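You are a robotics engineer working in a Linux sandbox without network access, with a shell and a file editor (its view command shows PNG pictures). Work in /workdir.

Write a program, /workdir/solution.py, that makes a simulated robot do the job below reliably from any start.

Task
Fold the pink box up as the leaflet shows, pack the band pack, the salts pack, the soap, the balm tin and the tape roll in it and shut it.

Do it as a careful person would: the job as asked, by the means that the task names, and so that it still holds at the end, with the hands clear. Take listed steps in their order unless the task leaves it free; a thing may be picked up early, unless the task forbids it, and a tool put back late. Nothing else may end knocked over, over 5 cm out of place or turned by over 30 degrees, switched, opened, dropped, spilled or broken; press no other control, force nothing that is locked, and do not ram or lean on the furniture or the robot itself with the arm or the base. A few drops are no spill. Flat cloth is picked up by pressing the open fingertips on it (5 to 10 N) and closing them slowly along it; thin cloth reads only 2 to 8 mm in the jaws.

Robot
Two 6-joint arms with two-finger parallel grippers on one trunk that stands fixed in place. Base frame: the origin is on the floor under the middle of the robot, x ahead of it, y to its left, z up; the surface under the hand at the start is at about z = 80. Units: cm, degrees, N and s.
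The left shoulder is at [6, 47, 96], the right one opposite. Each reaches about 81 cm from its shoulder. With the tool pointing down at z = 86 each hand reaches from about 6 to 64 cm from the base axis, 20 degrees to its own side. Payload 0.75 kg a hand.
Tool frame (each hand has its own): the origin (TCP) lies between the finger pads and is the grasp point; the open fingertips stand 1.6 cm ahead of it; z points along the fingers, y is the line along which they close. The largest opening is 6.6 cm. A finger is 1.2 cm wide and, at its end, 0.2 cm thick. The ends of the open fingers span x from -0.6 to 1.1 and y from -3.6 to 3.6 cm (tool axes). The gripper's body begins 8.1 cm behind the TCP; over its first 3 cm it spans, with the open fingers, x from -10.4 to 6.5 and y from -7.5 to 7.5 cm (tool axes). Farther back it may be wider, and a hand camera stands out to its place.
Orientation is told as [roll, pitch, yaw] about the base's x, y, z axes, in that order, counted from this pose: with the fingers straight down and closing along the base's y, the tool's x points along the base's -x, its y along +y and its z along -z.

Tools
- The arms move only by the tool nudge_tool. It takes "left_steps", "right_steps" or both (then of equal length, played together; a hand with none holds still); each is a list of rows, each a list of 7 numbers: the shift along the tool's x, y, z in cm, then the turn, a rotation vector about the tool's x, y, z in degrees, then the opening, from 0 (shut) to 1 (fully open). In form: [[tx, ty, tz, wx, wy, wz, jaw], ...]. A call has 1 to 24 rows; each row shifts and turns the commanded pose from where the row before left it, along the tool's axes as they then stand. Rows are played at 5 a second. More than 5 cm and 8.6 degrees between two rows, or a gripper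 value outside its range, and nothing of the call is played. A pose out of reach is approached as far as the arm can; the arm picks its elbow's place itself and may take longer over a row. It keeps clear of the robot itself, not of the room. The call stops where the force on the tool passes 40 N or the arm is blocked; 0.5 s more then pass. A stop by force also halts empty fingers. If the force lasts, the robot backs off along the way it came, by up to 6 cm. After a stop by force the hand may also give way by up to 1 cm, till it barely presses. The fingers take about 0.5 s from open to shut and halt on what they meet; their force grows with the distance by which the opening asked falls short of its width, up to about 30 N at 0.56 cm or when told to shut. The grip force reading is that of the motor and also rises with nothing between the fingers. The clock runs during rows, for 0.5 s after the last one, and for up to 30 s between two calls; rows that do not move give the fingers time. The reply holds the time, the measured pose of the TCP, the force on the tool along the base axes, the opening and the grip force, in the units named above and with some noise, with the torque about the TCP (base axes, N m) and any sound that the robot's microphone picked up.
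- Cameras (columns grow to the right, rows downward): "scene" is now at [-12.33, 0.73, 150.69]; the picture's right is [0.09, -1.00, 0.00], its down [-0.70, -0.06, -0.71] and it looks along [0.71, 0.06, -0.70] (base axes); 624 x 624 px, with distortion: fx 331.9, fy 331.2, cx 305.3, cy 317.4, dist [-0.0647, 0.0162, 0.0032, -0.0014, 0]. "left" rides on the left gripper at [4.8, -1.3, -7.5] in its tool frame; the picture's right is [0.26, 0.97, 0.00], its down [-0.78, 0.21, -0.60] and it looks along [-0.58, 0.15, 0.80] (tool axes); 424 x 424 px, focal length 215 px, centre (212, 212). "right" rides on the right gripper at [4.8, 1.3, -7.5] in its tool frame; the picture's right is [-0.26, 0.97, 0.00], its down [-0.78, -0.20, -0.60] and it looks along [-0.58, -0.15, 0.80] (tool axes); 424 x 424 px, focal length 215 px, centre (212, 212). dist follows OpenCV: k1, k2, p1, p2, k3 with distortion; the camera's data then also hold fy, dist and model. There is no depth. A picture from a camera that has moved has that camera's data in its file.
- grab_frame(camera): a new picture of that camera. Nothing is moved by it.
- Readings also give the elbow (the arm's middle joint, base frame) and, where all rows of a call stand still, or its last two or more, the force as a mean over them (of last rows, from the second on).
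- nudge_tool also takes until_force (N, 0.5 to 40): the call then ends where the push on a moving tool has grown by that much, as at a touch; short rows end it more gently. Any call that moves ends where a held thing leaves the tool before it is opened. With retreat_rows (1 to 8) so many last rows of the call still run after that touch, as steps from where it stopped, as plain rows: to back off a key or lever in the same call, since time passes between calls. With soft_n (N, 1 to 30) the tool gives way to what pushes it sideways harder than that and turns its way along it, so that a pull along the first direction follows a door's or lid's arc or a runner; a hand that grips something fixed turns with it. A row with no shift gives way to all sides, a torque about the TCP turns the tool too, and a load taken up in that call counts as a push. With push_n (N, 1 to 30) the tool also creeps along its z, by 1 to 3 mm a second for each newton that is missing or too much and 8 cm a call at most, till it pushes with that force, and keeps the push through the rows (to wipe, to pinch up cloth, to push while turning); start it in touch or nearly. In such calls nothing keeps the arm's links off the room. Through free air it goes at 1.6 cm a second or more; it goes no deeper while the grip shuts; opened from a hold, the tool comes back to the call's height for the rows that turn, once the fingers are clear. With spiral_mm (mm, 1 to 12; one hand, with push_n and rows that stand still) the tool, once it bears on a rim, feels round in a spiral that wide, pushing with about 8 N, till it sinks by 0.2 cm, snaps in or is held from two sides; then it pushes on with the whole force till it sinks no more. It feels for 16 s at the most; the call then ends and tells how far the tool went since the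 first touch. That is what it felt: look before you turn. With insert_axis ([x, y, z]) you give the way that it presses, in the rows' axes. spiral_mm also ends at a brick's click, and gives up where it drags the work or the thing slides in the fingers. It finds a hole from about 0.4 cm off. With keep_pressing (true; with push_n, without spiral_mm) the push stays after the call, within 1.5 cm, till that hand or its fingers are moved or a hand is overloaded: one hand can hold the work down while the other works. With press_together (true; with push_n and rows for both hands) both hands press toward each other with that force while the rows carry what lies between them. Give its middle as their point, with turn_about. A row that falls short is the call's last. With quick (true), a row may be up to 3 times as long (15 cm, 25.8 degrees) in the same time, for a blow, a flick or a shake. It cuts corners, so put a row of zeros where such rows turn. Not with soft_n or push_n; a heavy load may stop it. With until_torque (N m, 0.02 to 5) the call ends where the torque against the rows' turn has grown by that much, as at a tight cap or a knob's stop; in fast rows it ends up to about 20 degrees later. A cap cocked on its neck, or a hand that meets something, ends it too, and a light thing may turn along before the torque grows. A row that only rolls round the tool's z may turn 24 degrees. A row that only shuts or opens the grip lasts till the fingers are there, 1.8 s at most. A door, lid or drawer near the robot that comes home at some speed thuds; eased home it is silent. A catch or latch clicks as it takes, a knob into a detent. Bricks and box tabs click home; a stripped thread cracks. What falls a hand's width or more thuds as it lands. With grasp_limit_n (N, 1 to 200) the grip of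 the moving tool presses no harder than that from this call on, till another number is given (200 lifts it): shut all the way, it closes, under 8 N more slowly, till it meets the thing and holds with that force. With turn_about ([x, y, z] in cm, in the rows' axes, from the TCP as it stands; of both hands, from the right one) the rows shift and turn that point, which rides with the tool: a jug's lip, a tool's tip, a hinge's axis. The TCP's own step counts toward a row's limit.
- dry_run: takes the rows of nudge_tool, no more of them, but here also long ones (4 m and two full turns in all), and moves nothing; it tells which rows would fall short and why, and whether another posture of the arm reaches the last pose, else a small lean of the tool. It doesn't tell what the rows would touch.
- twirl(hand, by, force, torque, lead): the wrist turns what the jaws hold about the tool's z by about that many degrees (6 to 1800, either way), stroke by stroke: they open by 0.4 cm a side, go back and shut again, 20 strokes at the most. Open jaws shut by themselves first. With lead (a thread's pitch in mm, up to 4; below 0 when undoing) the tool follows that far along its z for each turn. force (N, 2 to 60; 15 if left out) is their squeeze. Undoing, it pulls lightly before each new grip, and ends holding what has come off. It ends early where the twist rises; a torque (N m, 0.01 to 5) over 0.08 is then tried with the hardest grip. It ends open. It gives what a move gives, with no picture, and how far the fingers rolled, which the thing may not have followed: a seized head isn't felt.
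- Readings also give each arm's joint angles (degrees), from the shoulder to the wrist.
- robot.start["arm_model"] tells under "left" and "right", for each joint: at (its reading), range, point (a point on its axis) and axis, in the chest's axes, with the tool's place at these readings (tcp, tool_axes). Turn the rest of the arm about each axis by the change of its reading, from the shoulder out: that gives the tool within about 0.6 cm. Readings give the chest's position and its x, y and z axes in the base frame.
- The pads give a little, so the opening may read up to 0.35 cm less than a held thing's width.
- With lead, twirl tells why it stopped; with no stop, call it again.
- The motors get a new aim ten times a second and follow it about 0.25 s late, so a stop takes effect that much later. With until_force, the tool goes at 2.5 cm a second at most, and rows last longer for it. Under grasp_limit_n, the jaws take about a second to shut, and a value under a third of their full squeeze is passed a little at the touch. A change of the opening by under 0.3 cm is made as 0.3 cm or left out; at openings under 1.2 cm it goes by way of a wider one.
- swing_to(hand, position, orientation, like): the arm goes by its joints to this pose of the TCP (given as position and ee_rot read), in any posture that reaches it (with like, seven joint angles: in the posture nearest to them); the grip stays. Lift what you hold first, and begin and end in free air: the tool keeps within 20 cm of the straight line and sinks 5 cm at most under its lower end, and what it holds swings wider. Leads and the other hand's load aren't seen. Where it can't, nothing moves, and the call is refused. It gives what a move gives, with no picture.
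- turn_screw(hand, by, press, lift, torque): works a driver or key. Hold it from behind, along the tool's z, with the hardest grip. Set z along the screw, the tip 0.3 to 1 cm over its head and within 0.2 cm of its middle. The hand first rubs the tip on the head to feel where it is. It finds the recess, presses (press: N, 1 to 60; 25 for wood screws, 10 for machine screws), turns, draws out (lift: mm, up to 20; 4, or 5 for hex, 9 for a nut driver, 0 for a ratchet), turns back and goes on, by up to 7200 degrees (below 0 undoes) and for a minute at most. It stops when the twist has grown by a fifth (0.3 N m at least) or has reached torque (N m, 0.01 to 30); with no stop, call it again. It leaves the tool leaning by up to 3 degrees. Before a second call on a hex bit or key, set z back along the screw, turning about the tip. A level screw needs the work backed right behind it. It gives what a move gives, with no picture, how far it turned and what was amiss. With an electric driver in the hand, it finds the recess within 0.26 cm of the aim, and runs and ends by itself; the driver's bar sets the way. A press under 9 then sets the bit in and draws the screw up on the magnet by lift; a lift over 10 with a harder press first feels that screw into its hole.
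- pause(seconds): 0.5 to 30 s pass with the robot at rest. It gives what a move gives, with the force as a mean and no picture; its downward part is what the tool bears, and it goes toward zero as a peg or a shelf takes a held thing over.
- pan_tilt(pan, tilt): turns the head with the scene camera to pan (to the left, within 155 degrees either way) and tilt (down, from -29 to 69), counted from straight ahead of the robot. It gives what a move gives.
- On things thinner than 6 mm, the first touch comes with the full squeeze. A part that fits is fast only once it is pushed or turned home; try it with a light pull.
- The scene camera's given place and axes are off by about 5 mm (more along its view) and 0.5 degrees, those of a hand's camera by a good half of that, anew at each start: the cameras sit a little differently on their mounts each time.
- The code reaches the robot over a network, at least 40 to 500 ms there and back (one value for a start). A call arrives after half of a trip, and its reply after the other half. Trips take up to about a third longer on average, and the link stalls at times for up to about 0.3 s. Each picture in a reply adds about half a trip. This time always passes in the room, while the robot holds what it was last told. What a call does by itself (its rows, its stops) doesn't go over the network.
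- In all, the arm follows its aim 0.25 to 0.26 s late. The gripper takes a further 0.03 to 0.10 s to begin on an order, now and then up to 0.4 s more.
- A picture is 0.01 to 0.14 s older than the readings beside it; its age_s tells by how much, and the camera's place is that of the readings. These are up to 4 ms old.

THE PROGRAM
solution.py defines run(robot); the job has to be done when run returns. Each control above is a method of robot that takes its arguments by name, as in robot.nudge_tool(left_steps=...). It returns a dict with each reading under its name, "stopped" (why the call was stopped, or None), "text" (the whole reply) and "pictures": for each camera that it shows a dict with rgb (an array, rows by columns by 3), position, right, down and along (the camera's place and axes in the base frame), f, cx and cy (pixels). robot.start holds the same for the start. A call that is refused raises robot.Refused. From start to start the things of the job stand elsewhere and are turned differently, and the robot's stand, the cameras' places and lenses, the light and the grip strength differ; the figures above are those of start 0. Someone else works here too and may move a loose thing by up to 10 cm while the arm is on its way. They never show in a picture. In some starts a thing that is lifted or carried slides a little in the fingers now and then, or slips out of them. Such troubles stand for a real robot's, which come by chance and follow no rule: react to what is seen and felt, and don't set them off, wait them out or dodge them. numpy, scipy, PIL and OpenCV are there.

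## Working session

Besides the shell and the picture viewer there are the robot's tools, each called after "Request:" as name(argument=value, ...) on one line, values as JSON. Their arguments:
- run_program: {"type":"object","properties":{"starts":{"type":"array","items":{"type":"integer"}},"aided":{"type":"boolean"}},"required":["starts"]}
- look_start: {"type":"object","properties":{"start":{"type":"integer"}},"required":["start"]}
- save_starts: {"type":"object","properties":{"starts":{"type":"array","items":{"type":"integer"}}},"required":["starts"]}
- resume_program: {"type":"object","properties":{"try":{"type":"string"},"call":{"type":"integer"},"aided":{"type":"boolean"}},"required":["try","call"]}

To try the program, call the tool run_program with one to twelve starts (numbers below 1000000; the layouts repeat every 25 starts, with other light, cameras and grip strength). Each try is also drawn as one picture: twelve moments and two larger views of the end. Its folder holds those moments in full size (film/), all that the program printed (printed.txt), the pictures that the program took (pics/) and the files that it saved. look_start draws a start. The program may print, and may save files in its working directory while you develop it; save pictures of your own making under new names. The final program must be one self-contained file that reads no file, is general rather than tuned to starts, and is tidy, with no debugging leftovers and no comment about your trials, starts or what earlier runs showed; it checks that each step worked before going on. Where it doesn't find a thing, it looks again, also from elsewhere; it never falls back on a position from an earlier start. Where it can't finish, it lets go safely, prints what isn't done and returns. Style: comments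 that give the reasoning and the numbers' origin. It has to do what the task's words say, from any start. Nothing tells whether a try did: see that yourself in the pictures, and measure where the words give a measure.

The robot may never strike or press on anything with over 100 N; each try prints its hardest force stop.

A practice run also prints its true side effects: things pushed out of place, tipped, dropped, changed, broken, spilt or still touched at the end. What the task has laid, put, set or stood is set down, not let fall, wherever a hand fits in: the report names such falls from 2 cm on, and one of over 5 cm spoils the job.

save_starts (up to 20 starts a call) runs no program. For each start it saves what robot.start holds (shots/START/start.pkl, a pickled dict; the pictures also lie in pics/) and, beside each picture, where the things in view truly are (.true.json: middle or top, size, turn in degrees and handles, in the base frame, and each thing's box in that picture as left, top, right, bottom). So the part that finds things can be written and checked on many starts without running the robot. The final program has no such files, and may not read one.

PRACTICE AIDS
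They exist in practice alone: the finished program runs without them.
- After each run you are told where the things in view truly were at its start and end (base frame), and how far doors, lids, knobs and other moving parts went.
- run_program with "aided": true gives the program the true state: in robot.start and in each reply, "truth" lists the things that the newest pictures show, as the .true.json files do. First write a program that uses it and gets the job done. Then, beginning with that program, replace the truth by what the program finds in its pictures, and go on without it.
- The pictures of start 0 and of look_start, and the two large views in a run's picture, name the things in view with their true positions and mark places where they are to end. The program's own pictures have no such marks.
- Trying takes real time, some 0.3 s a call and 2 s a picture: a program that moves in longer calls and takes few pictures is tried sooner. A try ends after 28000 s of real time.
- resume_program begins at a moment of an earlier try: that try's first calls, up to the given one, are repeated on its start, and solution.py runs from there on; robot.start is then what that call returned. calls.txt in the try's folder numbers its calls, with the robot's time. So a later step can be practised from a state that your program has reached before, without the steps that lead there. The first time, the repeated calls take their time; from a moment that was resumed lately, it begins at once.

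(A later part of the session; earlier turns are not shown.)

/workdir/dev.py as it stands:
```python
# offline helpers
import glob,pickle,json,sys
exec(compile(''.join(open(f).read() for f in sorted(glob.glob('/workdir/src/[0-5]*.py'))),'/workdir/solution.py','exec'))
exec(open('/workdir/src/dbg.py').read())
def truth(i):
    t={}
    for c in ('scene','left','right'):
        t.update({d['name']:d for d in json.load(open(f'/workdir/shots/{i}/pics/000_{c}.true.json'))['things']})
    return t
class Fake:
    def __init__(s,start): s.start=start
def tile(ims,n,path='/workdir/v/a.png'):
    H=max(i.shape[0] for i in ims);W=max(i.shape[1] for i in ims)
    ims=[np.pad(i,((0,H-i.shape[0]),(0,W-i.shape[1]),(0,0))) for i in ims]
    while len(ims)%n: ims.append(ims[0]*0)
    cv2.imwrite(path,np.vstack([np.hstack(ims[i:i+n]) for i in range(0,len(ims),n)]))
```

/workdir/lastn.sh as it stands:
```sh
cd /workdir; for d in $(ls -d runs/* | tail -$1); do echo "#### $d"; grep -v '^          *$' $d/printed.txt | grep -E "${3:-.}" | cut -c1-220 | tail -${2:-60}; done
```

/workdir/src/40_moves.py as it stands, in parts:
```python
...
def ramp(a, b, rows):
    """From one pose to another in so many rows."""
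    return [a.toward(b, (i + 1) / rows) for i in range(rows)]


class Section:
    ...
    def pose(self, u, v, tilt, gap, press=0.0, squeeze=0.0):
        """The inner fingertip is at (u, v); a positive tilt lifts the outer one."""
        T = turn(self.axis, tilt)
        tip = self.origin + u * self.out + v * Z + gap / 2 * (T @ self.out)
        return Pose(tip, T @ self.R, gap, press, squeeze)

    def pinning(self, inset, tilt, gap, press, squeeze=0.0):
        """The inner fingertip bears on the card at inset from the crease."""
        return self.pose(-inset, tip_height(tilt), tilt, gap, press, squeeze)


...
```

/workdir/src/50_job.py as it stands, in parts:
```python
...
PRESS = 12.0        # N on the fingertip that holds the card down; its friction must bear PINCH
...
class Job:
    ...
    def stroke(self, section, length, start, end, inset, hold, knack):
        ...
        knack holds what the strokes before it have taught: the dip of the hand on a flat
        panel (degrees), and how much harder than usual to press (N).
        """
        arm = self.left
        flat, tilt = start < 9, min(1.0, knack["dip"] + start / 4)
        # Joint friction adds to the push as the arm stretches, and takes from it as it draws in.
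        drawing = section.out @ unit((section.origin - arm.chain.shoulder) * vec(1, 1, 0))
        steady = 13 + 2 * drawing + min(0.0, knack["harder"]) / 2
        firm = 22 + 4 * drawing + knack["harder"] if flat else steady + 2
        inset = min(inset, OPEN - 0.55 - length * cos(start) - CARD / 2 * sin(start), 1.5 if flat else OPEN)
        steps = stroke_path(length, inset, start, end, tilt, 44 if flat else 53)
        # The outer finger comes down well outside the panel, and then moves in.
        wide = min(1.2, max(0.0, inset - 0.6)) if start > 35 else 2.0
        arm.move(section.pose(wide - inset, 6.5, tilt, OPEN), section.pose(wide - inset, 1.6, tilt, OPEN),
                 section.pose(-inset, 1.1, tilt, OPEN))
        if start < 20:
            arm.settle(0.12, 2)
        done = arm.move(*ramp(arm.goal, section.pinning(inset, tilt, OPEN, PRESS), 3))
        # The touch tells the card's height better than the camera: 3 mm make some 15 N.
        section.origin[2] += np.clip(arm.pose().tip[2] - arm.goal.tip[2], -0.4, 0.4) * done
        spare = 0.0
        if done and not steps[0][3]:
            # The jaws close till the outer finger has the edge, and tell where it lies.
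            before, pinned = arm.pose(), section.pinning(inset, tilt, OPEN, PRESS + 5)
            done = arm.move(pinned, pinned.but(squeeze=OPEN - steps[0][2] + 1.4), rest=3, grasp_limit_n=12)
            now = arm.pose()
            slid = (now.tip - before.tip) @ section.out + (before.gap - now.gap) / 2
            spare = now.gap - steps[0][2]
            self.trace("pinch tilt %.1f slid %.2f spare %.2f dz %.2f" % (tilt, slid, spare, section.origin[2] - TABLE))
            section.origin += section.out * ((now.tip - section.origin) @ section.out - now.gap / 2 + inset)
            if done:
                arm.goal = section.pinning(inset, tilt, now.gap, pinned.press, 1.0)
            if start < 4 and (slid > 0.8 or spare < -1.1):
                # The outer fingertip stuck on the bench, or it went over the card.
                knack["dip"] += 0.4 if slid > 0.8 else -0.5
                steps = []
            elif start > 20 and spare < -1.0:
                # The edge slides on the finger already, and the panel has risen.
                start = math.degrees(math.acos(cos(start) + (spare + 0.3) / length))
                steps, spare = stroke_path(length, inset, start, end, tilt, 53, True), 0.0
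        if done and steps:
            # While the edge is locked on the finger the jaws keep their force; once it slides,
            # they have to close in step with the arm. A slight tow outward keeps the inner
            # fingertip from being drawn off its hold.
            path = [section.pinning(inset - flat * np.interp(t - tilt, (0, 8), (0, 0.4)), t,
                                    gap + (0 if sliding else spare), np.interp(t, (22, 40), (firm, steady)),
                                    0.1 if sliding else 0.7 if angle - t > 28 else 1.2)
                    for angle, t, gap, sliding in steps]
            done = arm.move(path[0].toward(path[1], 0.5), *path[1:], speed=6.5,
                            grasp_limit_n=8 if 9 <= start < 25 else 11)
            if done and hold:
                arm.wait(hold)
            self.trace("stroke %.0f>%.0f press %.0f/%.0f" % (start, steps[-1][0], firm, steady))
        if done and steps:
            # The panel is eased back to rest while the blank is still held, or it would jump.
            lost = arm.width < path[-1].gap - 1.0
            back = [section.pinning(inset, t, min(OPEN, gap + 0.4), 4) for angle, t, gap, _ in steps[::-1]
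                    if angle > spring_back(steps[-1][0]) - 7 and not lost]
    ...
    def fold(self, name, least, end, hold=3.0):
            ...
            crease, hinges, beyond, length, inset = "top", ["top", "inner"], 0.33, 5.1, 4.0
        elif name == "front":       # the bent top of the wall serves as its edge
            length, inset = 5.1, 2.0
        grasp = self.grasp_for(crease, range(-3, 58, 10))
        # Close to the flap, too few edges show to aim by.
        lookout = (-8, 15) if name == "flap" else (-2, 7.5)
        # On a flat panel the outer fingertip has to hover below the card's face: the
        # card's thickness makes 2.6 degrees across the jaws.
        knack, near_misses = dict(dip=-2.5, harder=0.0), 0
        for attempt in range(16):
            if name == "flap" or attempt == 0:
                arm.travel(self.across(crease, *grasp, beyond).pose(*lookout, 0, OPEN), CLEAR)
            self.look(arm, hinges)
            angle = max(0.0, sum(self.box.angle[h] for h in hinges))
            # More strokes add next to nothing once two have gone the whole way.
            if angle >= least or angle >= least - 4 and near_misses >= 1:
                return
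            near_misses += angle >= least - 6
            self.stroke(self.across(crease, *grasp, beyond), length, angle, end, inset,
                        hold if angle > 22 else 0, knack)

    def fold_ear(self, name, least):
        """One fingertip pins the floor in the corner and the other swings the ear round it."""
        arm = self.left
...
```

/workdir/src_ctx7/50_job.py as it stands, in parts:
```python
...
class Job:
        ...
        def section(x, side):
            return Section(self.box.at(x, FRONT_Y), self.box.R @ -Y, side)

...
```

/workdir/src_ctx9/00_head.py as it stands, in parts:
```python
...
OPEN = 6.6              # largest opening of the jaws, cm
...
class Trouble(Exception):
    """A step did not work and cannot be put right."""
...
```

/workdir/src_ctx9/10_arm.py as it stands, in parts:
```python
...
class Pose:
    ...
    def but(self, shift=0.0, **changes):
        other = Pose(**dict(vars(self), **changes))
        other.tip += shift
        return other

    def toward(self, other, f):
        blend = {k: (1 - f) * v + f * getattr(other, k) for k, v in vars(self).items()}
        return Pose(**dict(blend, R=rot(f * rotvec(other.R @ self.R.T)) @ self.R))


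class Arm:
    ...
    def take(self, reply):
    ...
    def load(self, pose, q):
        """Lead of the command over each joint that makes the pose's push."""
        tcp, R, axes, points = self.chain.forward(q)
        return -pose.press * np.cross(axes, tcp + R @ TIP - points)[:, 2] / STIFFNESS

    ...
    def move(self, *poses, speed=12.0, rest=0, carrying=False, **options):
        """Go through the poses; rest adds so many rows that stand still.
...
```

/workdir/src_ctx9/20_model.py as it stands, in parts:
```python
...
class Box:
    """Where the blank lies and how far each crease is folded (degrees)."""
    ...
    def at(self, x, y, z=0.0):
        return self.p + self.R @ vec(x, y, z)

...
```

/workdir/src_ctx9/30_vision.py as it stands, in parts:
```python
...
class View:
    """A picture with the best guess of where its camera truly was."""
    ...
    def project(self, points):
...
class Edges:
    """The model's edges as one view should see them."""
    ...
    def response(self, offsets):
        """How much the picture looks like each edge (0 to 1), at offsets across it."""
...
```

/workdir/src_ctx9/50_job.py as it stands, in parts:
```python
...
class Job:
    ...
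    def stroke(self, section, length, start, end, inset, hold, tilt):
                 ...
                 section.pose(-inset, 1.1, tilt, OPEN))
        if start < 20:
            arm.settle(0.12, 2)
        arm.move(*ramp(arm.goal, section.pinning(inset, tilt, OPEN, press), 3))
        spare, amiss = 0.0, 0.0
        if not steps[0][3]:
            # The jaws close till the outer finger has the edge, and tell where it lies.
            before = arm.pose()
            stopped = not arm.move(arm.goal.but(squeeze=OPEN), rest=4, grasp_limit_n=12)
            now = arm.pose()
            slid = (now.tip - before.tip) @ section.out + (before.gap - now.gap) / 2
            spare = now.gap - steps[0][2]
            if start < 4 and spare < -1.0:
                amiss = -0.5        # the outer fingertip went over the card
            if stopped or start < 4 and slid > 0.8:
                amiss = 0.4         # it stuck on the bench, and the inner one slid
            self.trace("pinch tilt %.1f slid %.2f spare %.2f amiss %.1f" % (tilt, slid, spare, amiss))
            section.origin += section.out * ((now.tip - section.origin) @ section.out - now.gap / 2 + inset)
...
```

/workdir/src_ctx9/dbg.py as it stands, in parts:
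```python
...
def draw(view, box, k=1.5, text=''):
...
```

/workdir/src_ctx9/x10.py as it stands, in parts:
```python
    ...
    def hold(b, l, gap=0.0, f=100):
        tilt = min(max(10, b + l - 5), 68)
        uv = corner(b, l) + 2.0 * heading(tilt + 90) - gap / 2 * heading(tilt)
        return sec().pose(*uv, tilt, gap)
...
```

```bash
cd /workdir; sh lastn.sh 2 32 'dz|STOP|Trouble|Error|OK|--'
```

```text
#### runs/074_start10
side- P19 p11 t+0.4 dz+0.32 th0 sp-0.3 b+0.6,-0.3 e+0.3,+0.1,-0.03 T-1.9 g9 F1,-0,22 | th1 sp-1.2 b+0.8,-0.2 e-0.3,+0.3,-0.13 T6.0 g2 F1,-0,14 | --
side- P19 p11 t+0.0 dz+0.33 th1 sp-0.4 b+0.6,-0.2 e+0.5,+0.0,-0.02 T-2.0 g9 F-0,-0,23 | th10 sp-0.7 b+0.6,-0.1 e+0.1,+0.2,-0.08 T6.2 g10 F6,-1,16 | OK
side- P19 p11 t-0.6 dz+0.29 th0 sp-0.5 b+0.4,+0.0 e+0.4,+0.2,-0.03 T-2.2 g9 F3,0,22 | th10 sp-0.6 b+0.4,-0.1 e+0.5,+0.2,-0.05 T6.9 g9 F14,4,23 | OK
side- P19 p15 t-0.6 dz+0.33 th0 sp-0.5 b+0.7,-0.2 e+0.5,-0.1,-0.05 T-2.3 g13 F5,2,26 | th10 sp-0.8 b+0.6,-0.2 e+0.7,-0.0,-0.06 T6.7 g14 F15,1,20 | OK
side- P12 p11 t-0.6 dz+0.30 th0 sp-0.3 b+0.6,-0.2 e+0.4,-0.1,+0.02 T-2.3 g9 F-2,1,29 | th11 sp-0.4 b+0.5,-0.2 e+0.5,-0.0,-0.02 T7.0 g9 F15,4,16 | OK
side- P19 p8 t-1.0 dz+0.31 th0 sp+0.4 b+0.1,-0.0 e+0.3,+0.1,-0.00 T-2.0 g5 F3,-0,24 | th0 sp-0.6 b+0.1,-0.0 e+0.5,+0.2,-0.12 T6.4 g0 F13,5,21 | --
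side+ P26 p11 t+0.4 dz-0.04 th0 sp+0.3 b+0.1,-0.1 e-0.3,+0.1,+0.01 T-2.8 g10 F8,1,22 | th12 sp+0.2 b+0.1,-0.1 e-0.4,+0.1,-0.08 T6.1 g10 F11,2,26 | OK
side+ P26 p11 t+0.0 dz-0.06 th0 sp+0.2 b+0.1,-0.0 e-0.3,-0.0,-0.00 T-2.8 g8 F4,-0,22 | th12 sp+0.1 b-0.0,-0.0 e-0.1,-0.0,-0.05 T6.6 g10 F21,3,25 | OK
side+ P26 p11 t-0.6 dz-0.04 th0 sp+0.0 b+0.1,-0.0 e-0.2,+0.0,-0.01 T-2.4 g9 F4,1,21 | th11 sp-0.2 b-0.7,-0.1 e-0.1,-0.1,-0.09 T7.0 g9 F14,3,23 | OK
side+ P26 p15 t-0.6 dz-0.07 th0 sp+0.1 b-0.0,-0.0 e-0.3,-0.0,-0.01 T-2.8 g16 F8,2,21 | th10 sp-0.4 b-1.0,-0.0 e-0.2,-0.2,-0.13 T6.3 g16 F19,4,24 | OK
side+ P19 p11 t-0.6 dz-0.13 th0 sp+0.2 b+0.0,+0.1 e-0.2,-0.2,+0.00 T-2.8 g9 F4,1,19 | th12 sp-0.0 b-0.6,+0.1 e-0.0,-0.2,-0.06 T6.9 g9 F18,4,18 | OK
side+ P26 p8 t-1.0 dz-0.10 th0 sp+0.2 b+0.0,+0.0 e-0.3,+0.0,+0.00 T-2.7 g9 F1,-0,18 | th11 sp+0.0 b-1.0,-0.1 e-0.1,-0.3,-0.07 T6.8 g10 F21,6,24 | OK
top   P25 p11 t+0.4 dz-0.07 th0 sp-0.0 b+0.1,+0.0 e-0.3,+0.1,-0.00 T-2.9 g10 F-1,-2,21 | th11 sp-0.0 b+0.1,+0.0 e-0.4,+0.2,-0.12 T6.0 g9 F7,-7,22 | OK
top   P25 p11 t+0.0 dz-0.10 th2 sp-0.0 b+0.1,-0.1 e-0.3,+0.1,-0.02 T-2.8 g9 F-1,0,21 | th13 sp-0.1 b-0.0,-0.1 e-0.0,+0.2,-0.09 T6.2 g10 F10,-8,19 | OK
top   P25 p11 t-0.6 dz-0.09 th1 sp+0.0 b+0.1,+0.0 e-0.3,+0.1,+0.01 T-3.0 g9 F2,-0,16 | th13 sp-0.0 b-0.2,+0.1 e+0.3,+0.4,-0.03 T6.8 g10 F14,-11,22 | OK
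top   P25 p15 t-0.6 dz-0.04 th1 sp-0.0 b+0.0,+0.0 e-0.3,+0.1,+0.00 T-2.5 g12 F-1,2,16 | th12 sp-0.1 b-0.2,+0.2 e+0.3,+0.4,-0.08 T6.7 g15 F16,-12,22 | OK
top   P18 p11 t-0.6 dz-0.07 th1 sp-0.0 b-0.0,+0.0 e-0.3,+0.2,-0.01 T-2.9 g9 F-6,6,15 | th13 sp-0.1 b-0.3,+0.2 e+0.4,+0.4,-0.06 T7.1 g10 F14,-10,16 | OK
top   P25 p8 t-1.0 dz-0.05 th1 sp-0.0 b-0.0,+0.0 e-0.3,+0.2,-0.01 T-2.8 g6 F-4,3,18 | th12 sp-0.1 b-0.4,+0.2 e+0.6,+0.5,-0.06 T7.0 g9 F16,-12,21 | OK
flap  P23 p11 t+0.4 dz+0.01 th0 sp-0.2 b+0.3,-0.1 e-0.3,-0.2,-0.03 T-2.6 g10 F-2,-0,29 | th12 sp-0.3 b+0.3,-0.1 e-0.3,-0.2,-0.06 T6.3 g9 F3,7,32 | OK
flap  P23 p11 t+0.0 dz+0.05 th0 sp-0.3 b+0.5,-0.3 e-0.2,-0.3,-0.05 T-2.4 g9 F1,-2,25 | th11 sp-0.4 b+0.5,-0.3 e+0.1,-0.3,-0.09 T6.4 g8 F4,8,28 | OK
flap  P23 p11 t-0.6 dz+0.06 th0 sp-1.1 b+0.2,-0.2 e-0.1,-0.0,-0.01 T-3.1 g7 F2,-4,18 | th11 sp-1.2 b+0.2,-0.2 e+0.7,-0.0,-0.04 T7.2 g9 F11,12,22 | OK
flap  P23 p15 t-0.6 dz+0.06 th0 sp-1.0 b+0.2,-0.0 e-0.2,-0.1,-0.05 T-3.1 g13 F4,2,20 | th11 sp-1.0 b+0.1,-0.0 e+0.6,-0.1,-0.07 T7.1 g16 F12,13,22 | OK
flap  P16 p11 t-0.6 dz+0.06 th0 sp-1.0 b+0.3,-0.1 e-0.0,-0.0,-0.02 T-2.9 g10 F6,5,22 | th12 sp-1.0 b+0.3,-0.1 e+0.7,-0.0,-0.04 T7.2 g10 F9,9,18 | OK
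flap  P23 p8 t-1.0 dz+0.08 th0 sp-0.8 b+0.3,-0.1 e-0.1,-0.1,-0.06 T-3.0 g7 F6,3,20 | th12 sp-0.9 b+0.2,-0.0 e+0.9,-0.1,-0.08 T7.0 g10 F14,8,22 | OK
#### runs/074_start12
side- P19 p11 t+0.4 dz-0.11 th0 sp-0.4 b+0.2,-0.2 e-0.0,+0.2,+0.01 T-2.5 g10 F-1,3,10 | th10 sp-0.6 b+0.2,-0.2 e-0.3,+0.1,+0.04 T5.8 g8 F4,3,15 | OK
side- P19 p11 t+0.0 dz-0.09 th0 sp-0.6 b+0.1,-0.2 e-0.0,+0.4,-0.04 T-2.8 g9 F2,6,21 | th10 sp-0.6 b+0.1,-0.2 e+0.0,+0.2,+0.06 T6.4 g10 F9,6,17 | OK
side- P19 p11 t-0.6 dz-0.10 th0 sp-0.3 b+0.1,-0.1 e-0.2,+0.4,-0.01 T-2.8 g9 F0,3,19 | th11 sp-0.5 b-0.2,-0.2 e+0.4,+0.1,+0.12 T7.2 g9 F14,7,21 | OK
side- P19 p15 t-0.6 dz-0.09 th0 sp-0.5 b+0.1,-0.1 e-0.1,+0.4,-0.01 T-2.5 g16 F2,3,23 | th0 sp-1.7 b-0.2,-0.2 e-0.0,+0.0,+0.02 T6.9 g0 F12,9,24 | --
   STOP 44 stopped in row 2 (left hand): the force on the tool passed its limit at 47 N (the readings are from after the 
side- P12 p11 t-0.6 dz-0.07 th0 sp-0.5 b+0.1,-0.0 e-0.2,+0.3,-0.03 T-2.6 g9 F3,6,30 | th11 sp-0.8 b-0.7,-0.3 e+0.0,-0.2,+0.10 T7.5 g9 F16,8,24 | OK
side- P19 p8 t-1.0 dz-0.00    STOP 64 stopped in row 2 (left hand): the force on the tool passed its limit at 45 N (the readings are from after the 
th0 sp+0.2 b-0.0,-0.1 e+0.0,+0.0,+0.00 T-2.1 g0 F-1,-2,3 | th0 sp-0.8 b-0.3,-0.1 e+0.3,+0.0,+0.01 T6.8 g0 F16,11,27 | --
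side+ P26 p11 t+0.4 dz-0.12 th0 sp+0.1 b+0.1,-0.1 e-0.2,+0.1,+0.01 T-2.5 g9 F2,0,20 | th11 sp+0.0 b+0.1,-0.1 e-0.4,-0.0,-0.12 T6.5 g10 F17,5,25 | OK
side+ P26 p11 t+0.0 dz-0.11 th0 sp+0.2 b+0.0,-0.0 e-0.4,+0.2,+0.01 T-2.5 g9 F-8,-4,17 | th12 sp+0.2 b-0.2,-0.1 e-0.2,+0.1,-0.12 T7.1 g10 F16,3,23 | OK
side+ P26 p11 t-0.6 dz-0.11 th0 sp+0.1 b-0.0,-0.0 e-0.3,+0.0,-0.00 T-2.4 g9 F3,-0,21 | th11 sp-0.1 b-0.7,-0.1 e-0.1,-0.2,-0.12 T7.0 g10 F12,3,22 | OK
side+ P26 p15 t-0.6 dz-0.12 th0 sp-0.1 b+0.0,+0.0 e-0.2,-0.0,-0.01 T-2.6 g16 F6,3,20 | th10 sp-0.5 b-0.9,-0.0 e-0.2,-0.3,-0.19 T6.8 g14 F21,4,24 | OK
side+ P19 p11 t-0.6 dz-0.11 th0 sp-0.0 b-0.0,-0.0 e-0.3,-0.1,-0.01 T-2.6 g9 F4,0,19 | th10 sp-0.3 b-1.0,-0.0 e-0.3,-0.4,-0.18 T6.7 g9 F17,3,19 | OK
side+ P26 p8 t-1.0 dz-0.15 th0 sp+0.1 b+0.1,-0.0 e-0.3,-0.0,+0.02 T-2.5 g6 F12,3,21 | th11 sp-0.1 b-1.2,-0.2 e-0.2,-0.4,-0.14 T6.9 g7 F20,4,24 | OK
top   P25 p11 t+0.4 dz-0.13 th0 sp+0.0 b+0.2,-0.1 e-0.3,+0.0,+0.01 T-2.9 g10 F4,-4,21 | th11 sp-0.0 b+0.2,-0.1 e-0.3,-0.0,-0.05 T5.9 g9 F11,-10,26 | OK
top   P25 p11 t+0.0 dz-0.15 th2 sp-0.0 b+0.1,+0.0 e-0.2,+0.1,+0.01 T-2.7 g8 F-0,0,19 | th13 sp-0.1 b+0.1,+0.0 e+0.0,+0.0,-0.04 T6.6 g10 F14,-10,24 | OK
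top   P25 p11 t-0.6 dz-0.12 th1 sp-0.0 b+0.1,+0.0 e-0.2,+0.0,+0.02 T-2.7 g9 F4,-4,22 | th13 sp-0.1 b-0.0,+0.0 e+0.5,+0.1,-0.04 T7.1 g10 F14,-10,21 | OK
top   P25 p15 t-0.6 dz-0.14 th1 sp-0.1 b+0.2,-0.0 e-0.2,-0.1,-0.00 T-2.8 g12 F5,-2,17 | th12 sp-0.2 b-0.0,-0.1 e+0.5,-0.1,-0.03 T6.7 g13 F15,-12,23 | OK
top   P18 p11 t-0.6 dz-0.13 th1 sp+0.1 b+0.2,-0.0 e-0.2,+0.1,+0.02 T-2.6 g9 F2,-1,21 | th13 sp-0.0 b-0.0,-0.1 e+0.4,+0.1,+0.01 T7.1 g9 F13,-9,18 | OK
top   P25 p8 t-1.0 dz-0.13 th1 sp-0.0 b+0.3,-0.0 e-0.1,+0.2,-0.00 T-2.8 g6 F-2,3,18 | th13 sp-0.1 b-0.2,-0.1 e+0.6,+0.4,-0.04 T6.9 g8 F17,-10,23 | OK
flap  P23 p11 t+0.4 dz-0.05 th0 sp-0.6 b+0.5,-0.5 e+0.0,-0.4,-0.02 T-2.6 g9 F3,4,23 | th10 sp-0.7 b+0.5,-0.5 e-0.3,-0.5,-0.17 T6.0 g9 F6,6,24 | OK
flap  P23 p11 t+0.0 dz-0.10 th0 sp-0.2 b+0.5,-0.1 e-0.2,-0.1,-0.00 T-2.6 g10 F4,1,22 | th12 sp-0.3 b+0.5,-0.1 e+0.1,-0.2,-0.14 T6.4 g9 F6,9,24 | OK
flap  P23 p11 t-0.6 dz-0.03 th0 sp-0.2 b+0.4,+0.0 e-0.3,-0.3,-0.01 T-2.4 g8 F-3,-5,22 | th12 sp-0.3 b+0.4,+0.0 e+0.7,-0.4,-0.14 T7.2 g10 F11,8,24 | OK
flap  P23 p15 t-0.6 dz+0.02 th0 sp-1.0 b+0.3,+0.0 e-0.0,-0.2,-0.06 T-2.8 g12 F2,-1,18 | th11 sp-1.0 b+0.3,+0.0 e+0.7,-0.4,-0.19 T7.0 g16 F11,5,23 | OK
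flap  P16 p11 t-0.6 dz-0.10 th0 sp-0.3 b+0.4,+0.0 e-0.2,-0.3,+0.04 T-2.5 g10 F-2,-5,22 | th12 sp-0.4 b+0.4,+0.0 e+0.7,-0.4,-0.08 T7.0 g9 F10,7,20 | OK
flap  P23 p8 t-1.0 dz+0.01 th0 sp-0.0 b+0.3,+0.0 e+0.1,-0.4,-0.00 T-2.4 g6 F0,-5,18 | th0 sp-1.1 b+0.3,+0.0 e+0.6,-0.5,-0.18 T7.1 g0 F10,7,23 | --
```

```bash
cd /workdir && python3 - <<'E'
s=open('src/50_job.py').read()
s=s.replace('firm = 22 + 4 * drawing + knack["harder"] if flat else steady + 2','firm = 19.5 + 4 * drawing + knack["harder"] if start < 15 else steady + 2')
s=s.replace('''        section.origin[2] += np.clip(arm.pose().tip[2] - arm.goal.tip[2], -0.4, 0.4) * done
''','''        higher = np.clip(arm.pose().tip[2] - arm.goal.tip[2], -0.4, 0.4) * Z
        section.origin += higher
        arm.goal = arm.goal.but(higher)
''')
s=s.replace("section.pinning(inset, tilt, OPEN, PRESS + 5)","arm.goal.but(press=steady + 4)")
s=s.replace("rest=3, grasp_limit_n=12)\n            now = arm.pose()","rest=4, grasp_limit_n=12)\n            now = arm.pose()")
s=s.replace('''they have to close in step with the arm. A slight tow outward keeps the inner
            # fingertip from being drawn off its hold.
            path = [section.pinning(inset - flat * np.interp(t - tilt, (0, 8), (0, 0.4)), t,''','''they have to close in step with the arm. A slight push inward keeps the outer
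            # finger on a flat panel's edge, and eases the inner one.
            path = [section.pinning(inset + flat * np.interp(t - tilt, (0, 8), (0, 0.35 - 0.2 * drawing)), t,''')
s=s.replace('''            done = arm.move(path[0].toward(path[1], 0.5), *path[1:], speed=6.5,
                            grasp_limit_n=8 if 9 <= start < 25 else 11)''','''            # A fresh crease is at its stiffest just before it yields, at about 15 degrees.
            rows = [pose for a, b, step in zip(path, path[1:], steps) for pose in ramp(a, b, 1 + (step[0] < 25))]
            done = arm.move(*rows, speed=6.5, grasp_limit_n=8 if 15 <= start < 25 else 11)''')
s=s.replace("if start < 4 and (slid > 0.8 or spare < -1.1):","if start < 4 and (slid > 1.0 or spare < -1.25):").replace('0.4 if slid > 0.8 else -0.5','0.4 if slid > 1.0 else -0.5')
s=s.replace("dict(dip=-2.5, harder=0.0)","dict(dip=-2.3, harder=0.0)")
s=s.replace('''                        hold if angle > 22 else 0, knack)

''','''                        hold if angle > 22 else 0, knack)
        raise Trouble("the %s panel would not fold" % name)

''')
open('src/50_job.py','w').write(s)
E
cat > lk.py <<'E'
exec(open('/workdir/dev.py').read())
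def unpack(p): return dict(p, rgb=cv2.imdecode(p['rgb'],1))
_J={}
def entries(pattern):
    for d in sorted(glob.glob('/workdir/runs/'+pattern)):
        try: log=pickle.load(open(d+'/log.pkl','rb'))
        except Exception: continue
        for i,e in enumerate(log): e['run']=d.split('/')[-1]; e['i']=i; yield e
def setup(e):
    if not _J: _J[0]=Job(Fake(pickle.load(open('/workdir/shots/0/start.pkl','rb'))))
    J=_J[0]; arm=getattr(J,e['arm']); arm.take(e['reply']); arm.twist,arm.offset,arm.mount=e['cal']
    return J,arm
if __name__=='__main__':
    import collections
    c=collections.Counter()
    for pat in ('057*','067*','073*'):
        for e in entries(pat): c[(e['run'][:3],tuple(e['hinges']))]+=1
    print(c)
E
python3 lk.py
```

```text
Counter({('067', ('side-',)): 115, ('057', ('side-',)): 111, ('057', ('side+',)): 90, ('067', ('side+',)): 63, ('057', ('front',)): 50, ('067', ()): 49, ('057', ('top', 'inner')): 42, ('073', ('side-',)): 40, ('067', ('top', 'inner')): 39, ('067', ('flap',)): 38, ('067', ('wing+',)): 26, ('067', ('front',)): 20, ('067', ('wing-',)): 20, ('067', ('back ear-', 'side-')): 19, ('067', ('back ear+', 'side+')): 18, ('073', ('side+',)): 18, ('057', ('front ear+', 'side+')): 16, ('057', ('back ear+', 'side+')): 16, ('057', ('front ear-', 'side-')): 16, ('057', ('back ear-', 'side-')): 16, ('057', ()): 15, ('067', ('front ear-', 'side-')): 11, ('067', ('front ear+', 'side+')): 10, ('067', ('front', 'top', 'inner')): 8, ('057', ('front', 'top', 'inner')): 7, ('067', ('back', 'lid', 'flap')): 6, ('073', ()): 5})
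```

```bash
cd /workdir && cat > t1.py <<'E'
from lk import *
E=list(entries('067_start21'))
print(len(E))
ims=[]
for e in [E[i] for i in (3,12,16,29,36,48)]:
    J,arm=setup(e); b=Box(*e['tb'][0][:2],e['tb'][1]); b.angle=e['true']
    v=View(unpack(e['scene'])); im=draw(v,None,1)
    u=np.clip(v.project(b.at(0,4,3)).astype(int),141,624-141)
    ims.append(cv2.resize(im[u[1]-141:u[1]+141,u[0]-141:u[0]+141],(424,424),interpolation=cv2.INTER_CUBIC))
    ims.append(draw(View(unpack(e['pic']),arm),None,1,' '.join('%s=%.0f'%(h,e['true'][h]) for h in e['hinges'])))
tile(ims,4)
t=time.time()
for _ in range(20): ed=Edges(v,b)
print((time.time()-t)/20); t=time.time()
for _ in range(20): ed.response(np.array([-1.,0,1]))
print((time.time()-t)/20)
E
python3 t1.py
```

```text
90
0.0022856473922729494
0.0007636904716491699
```

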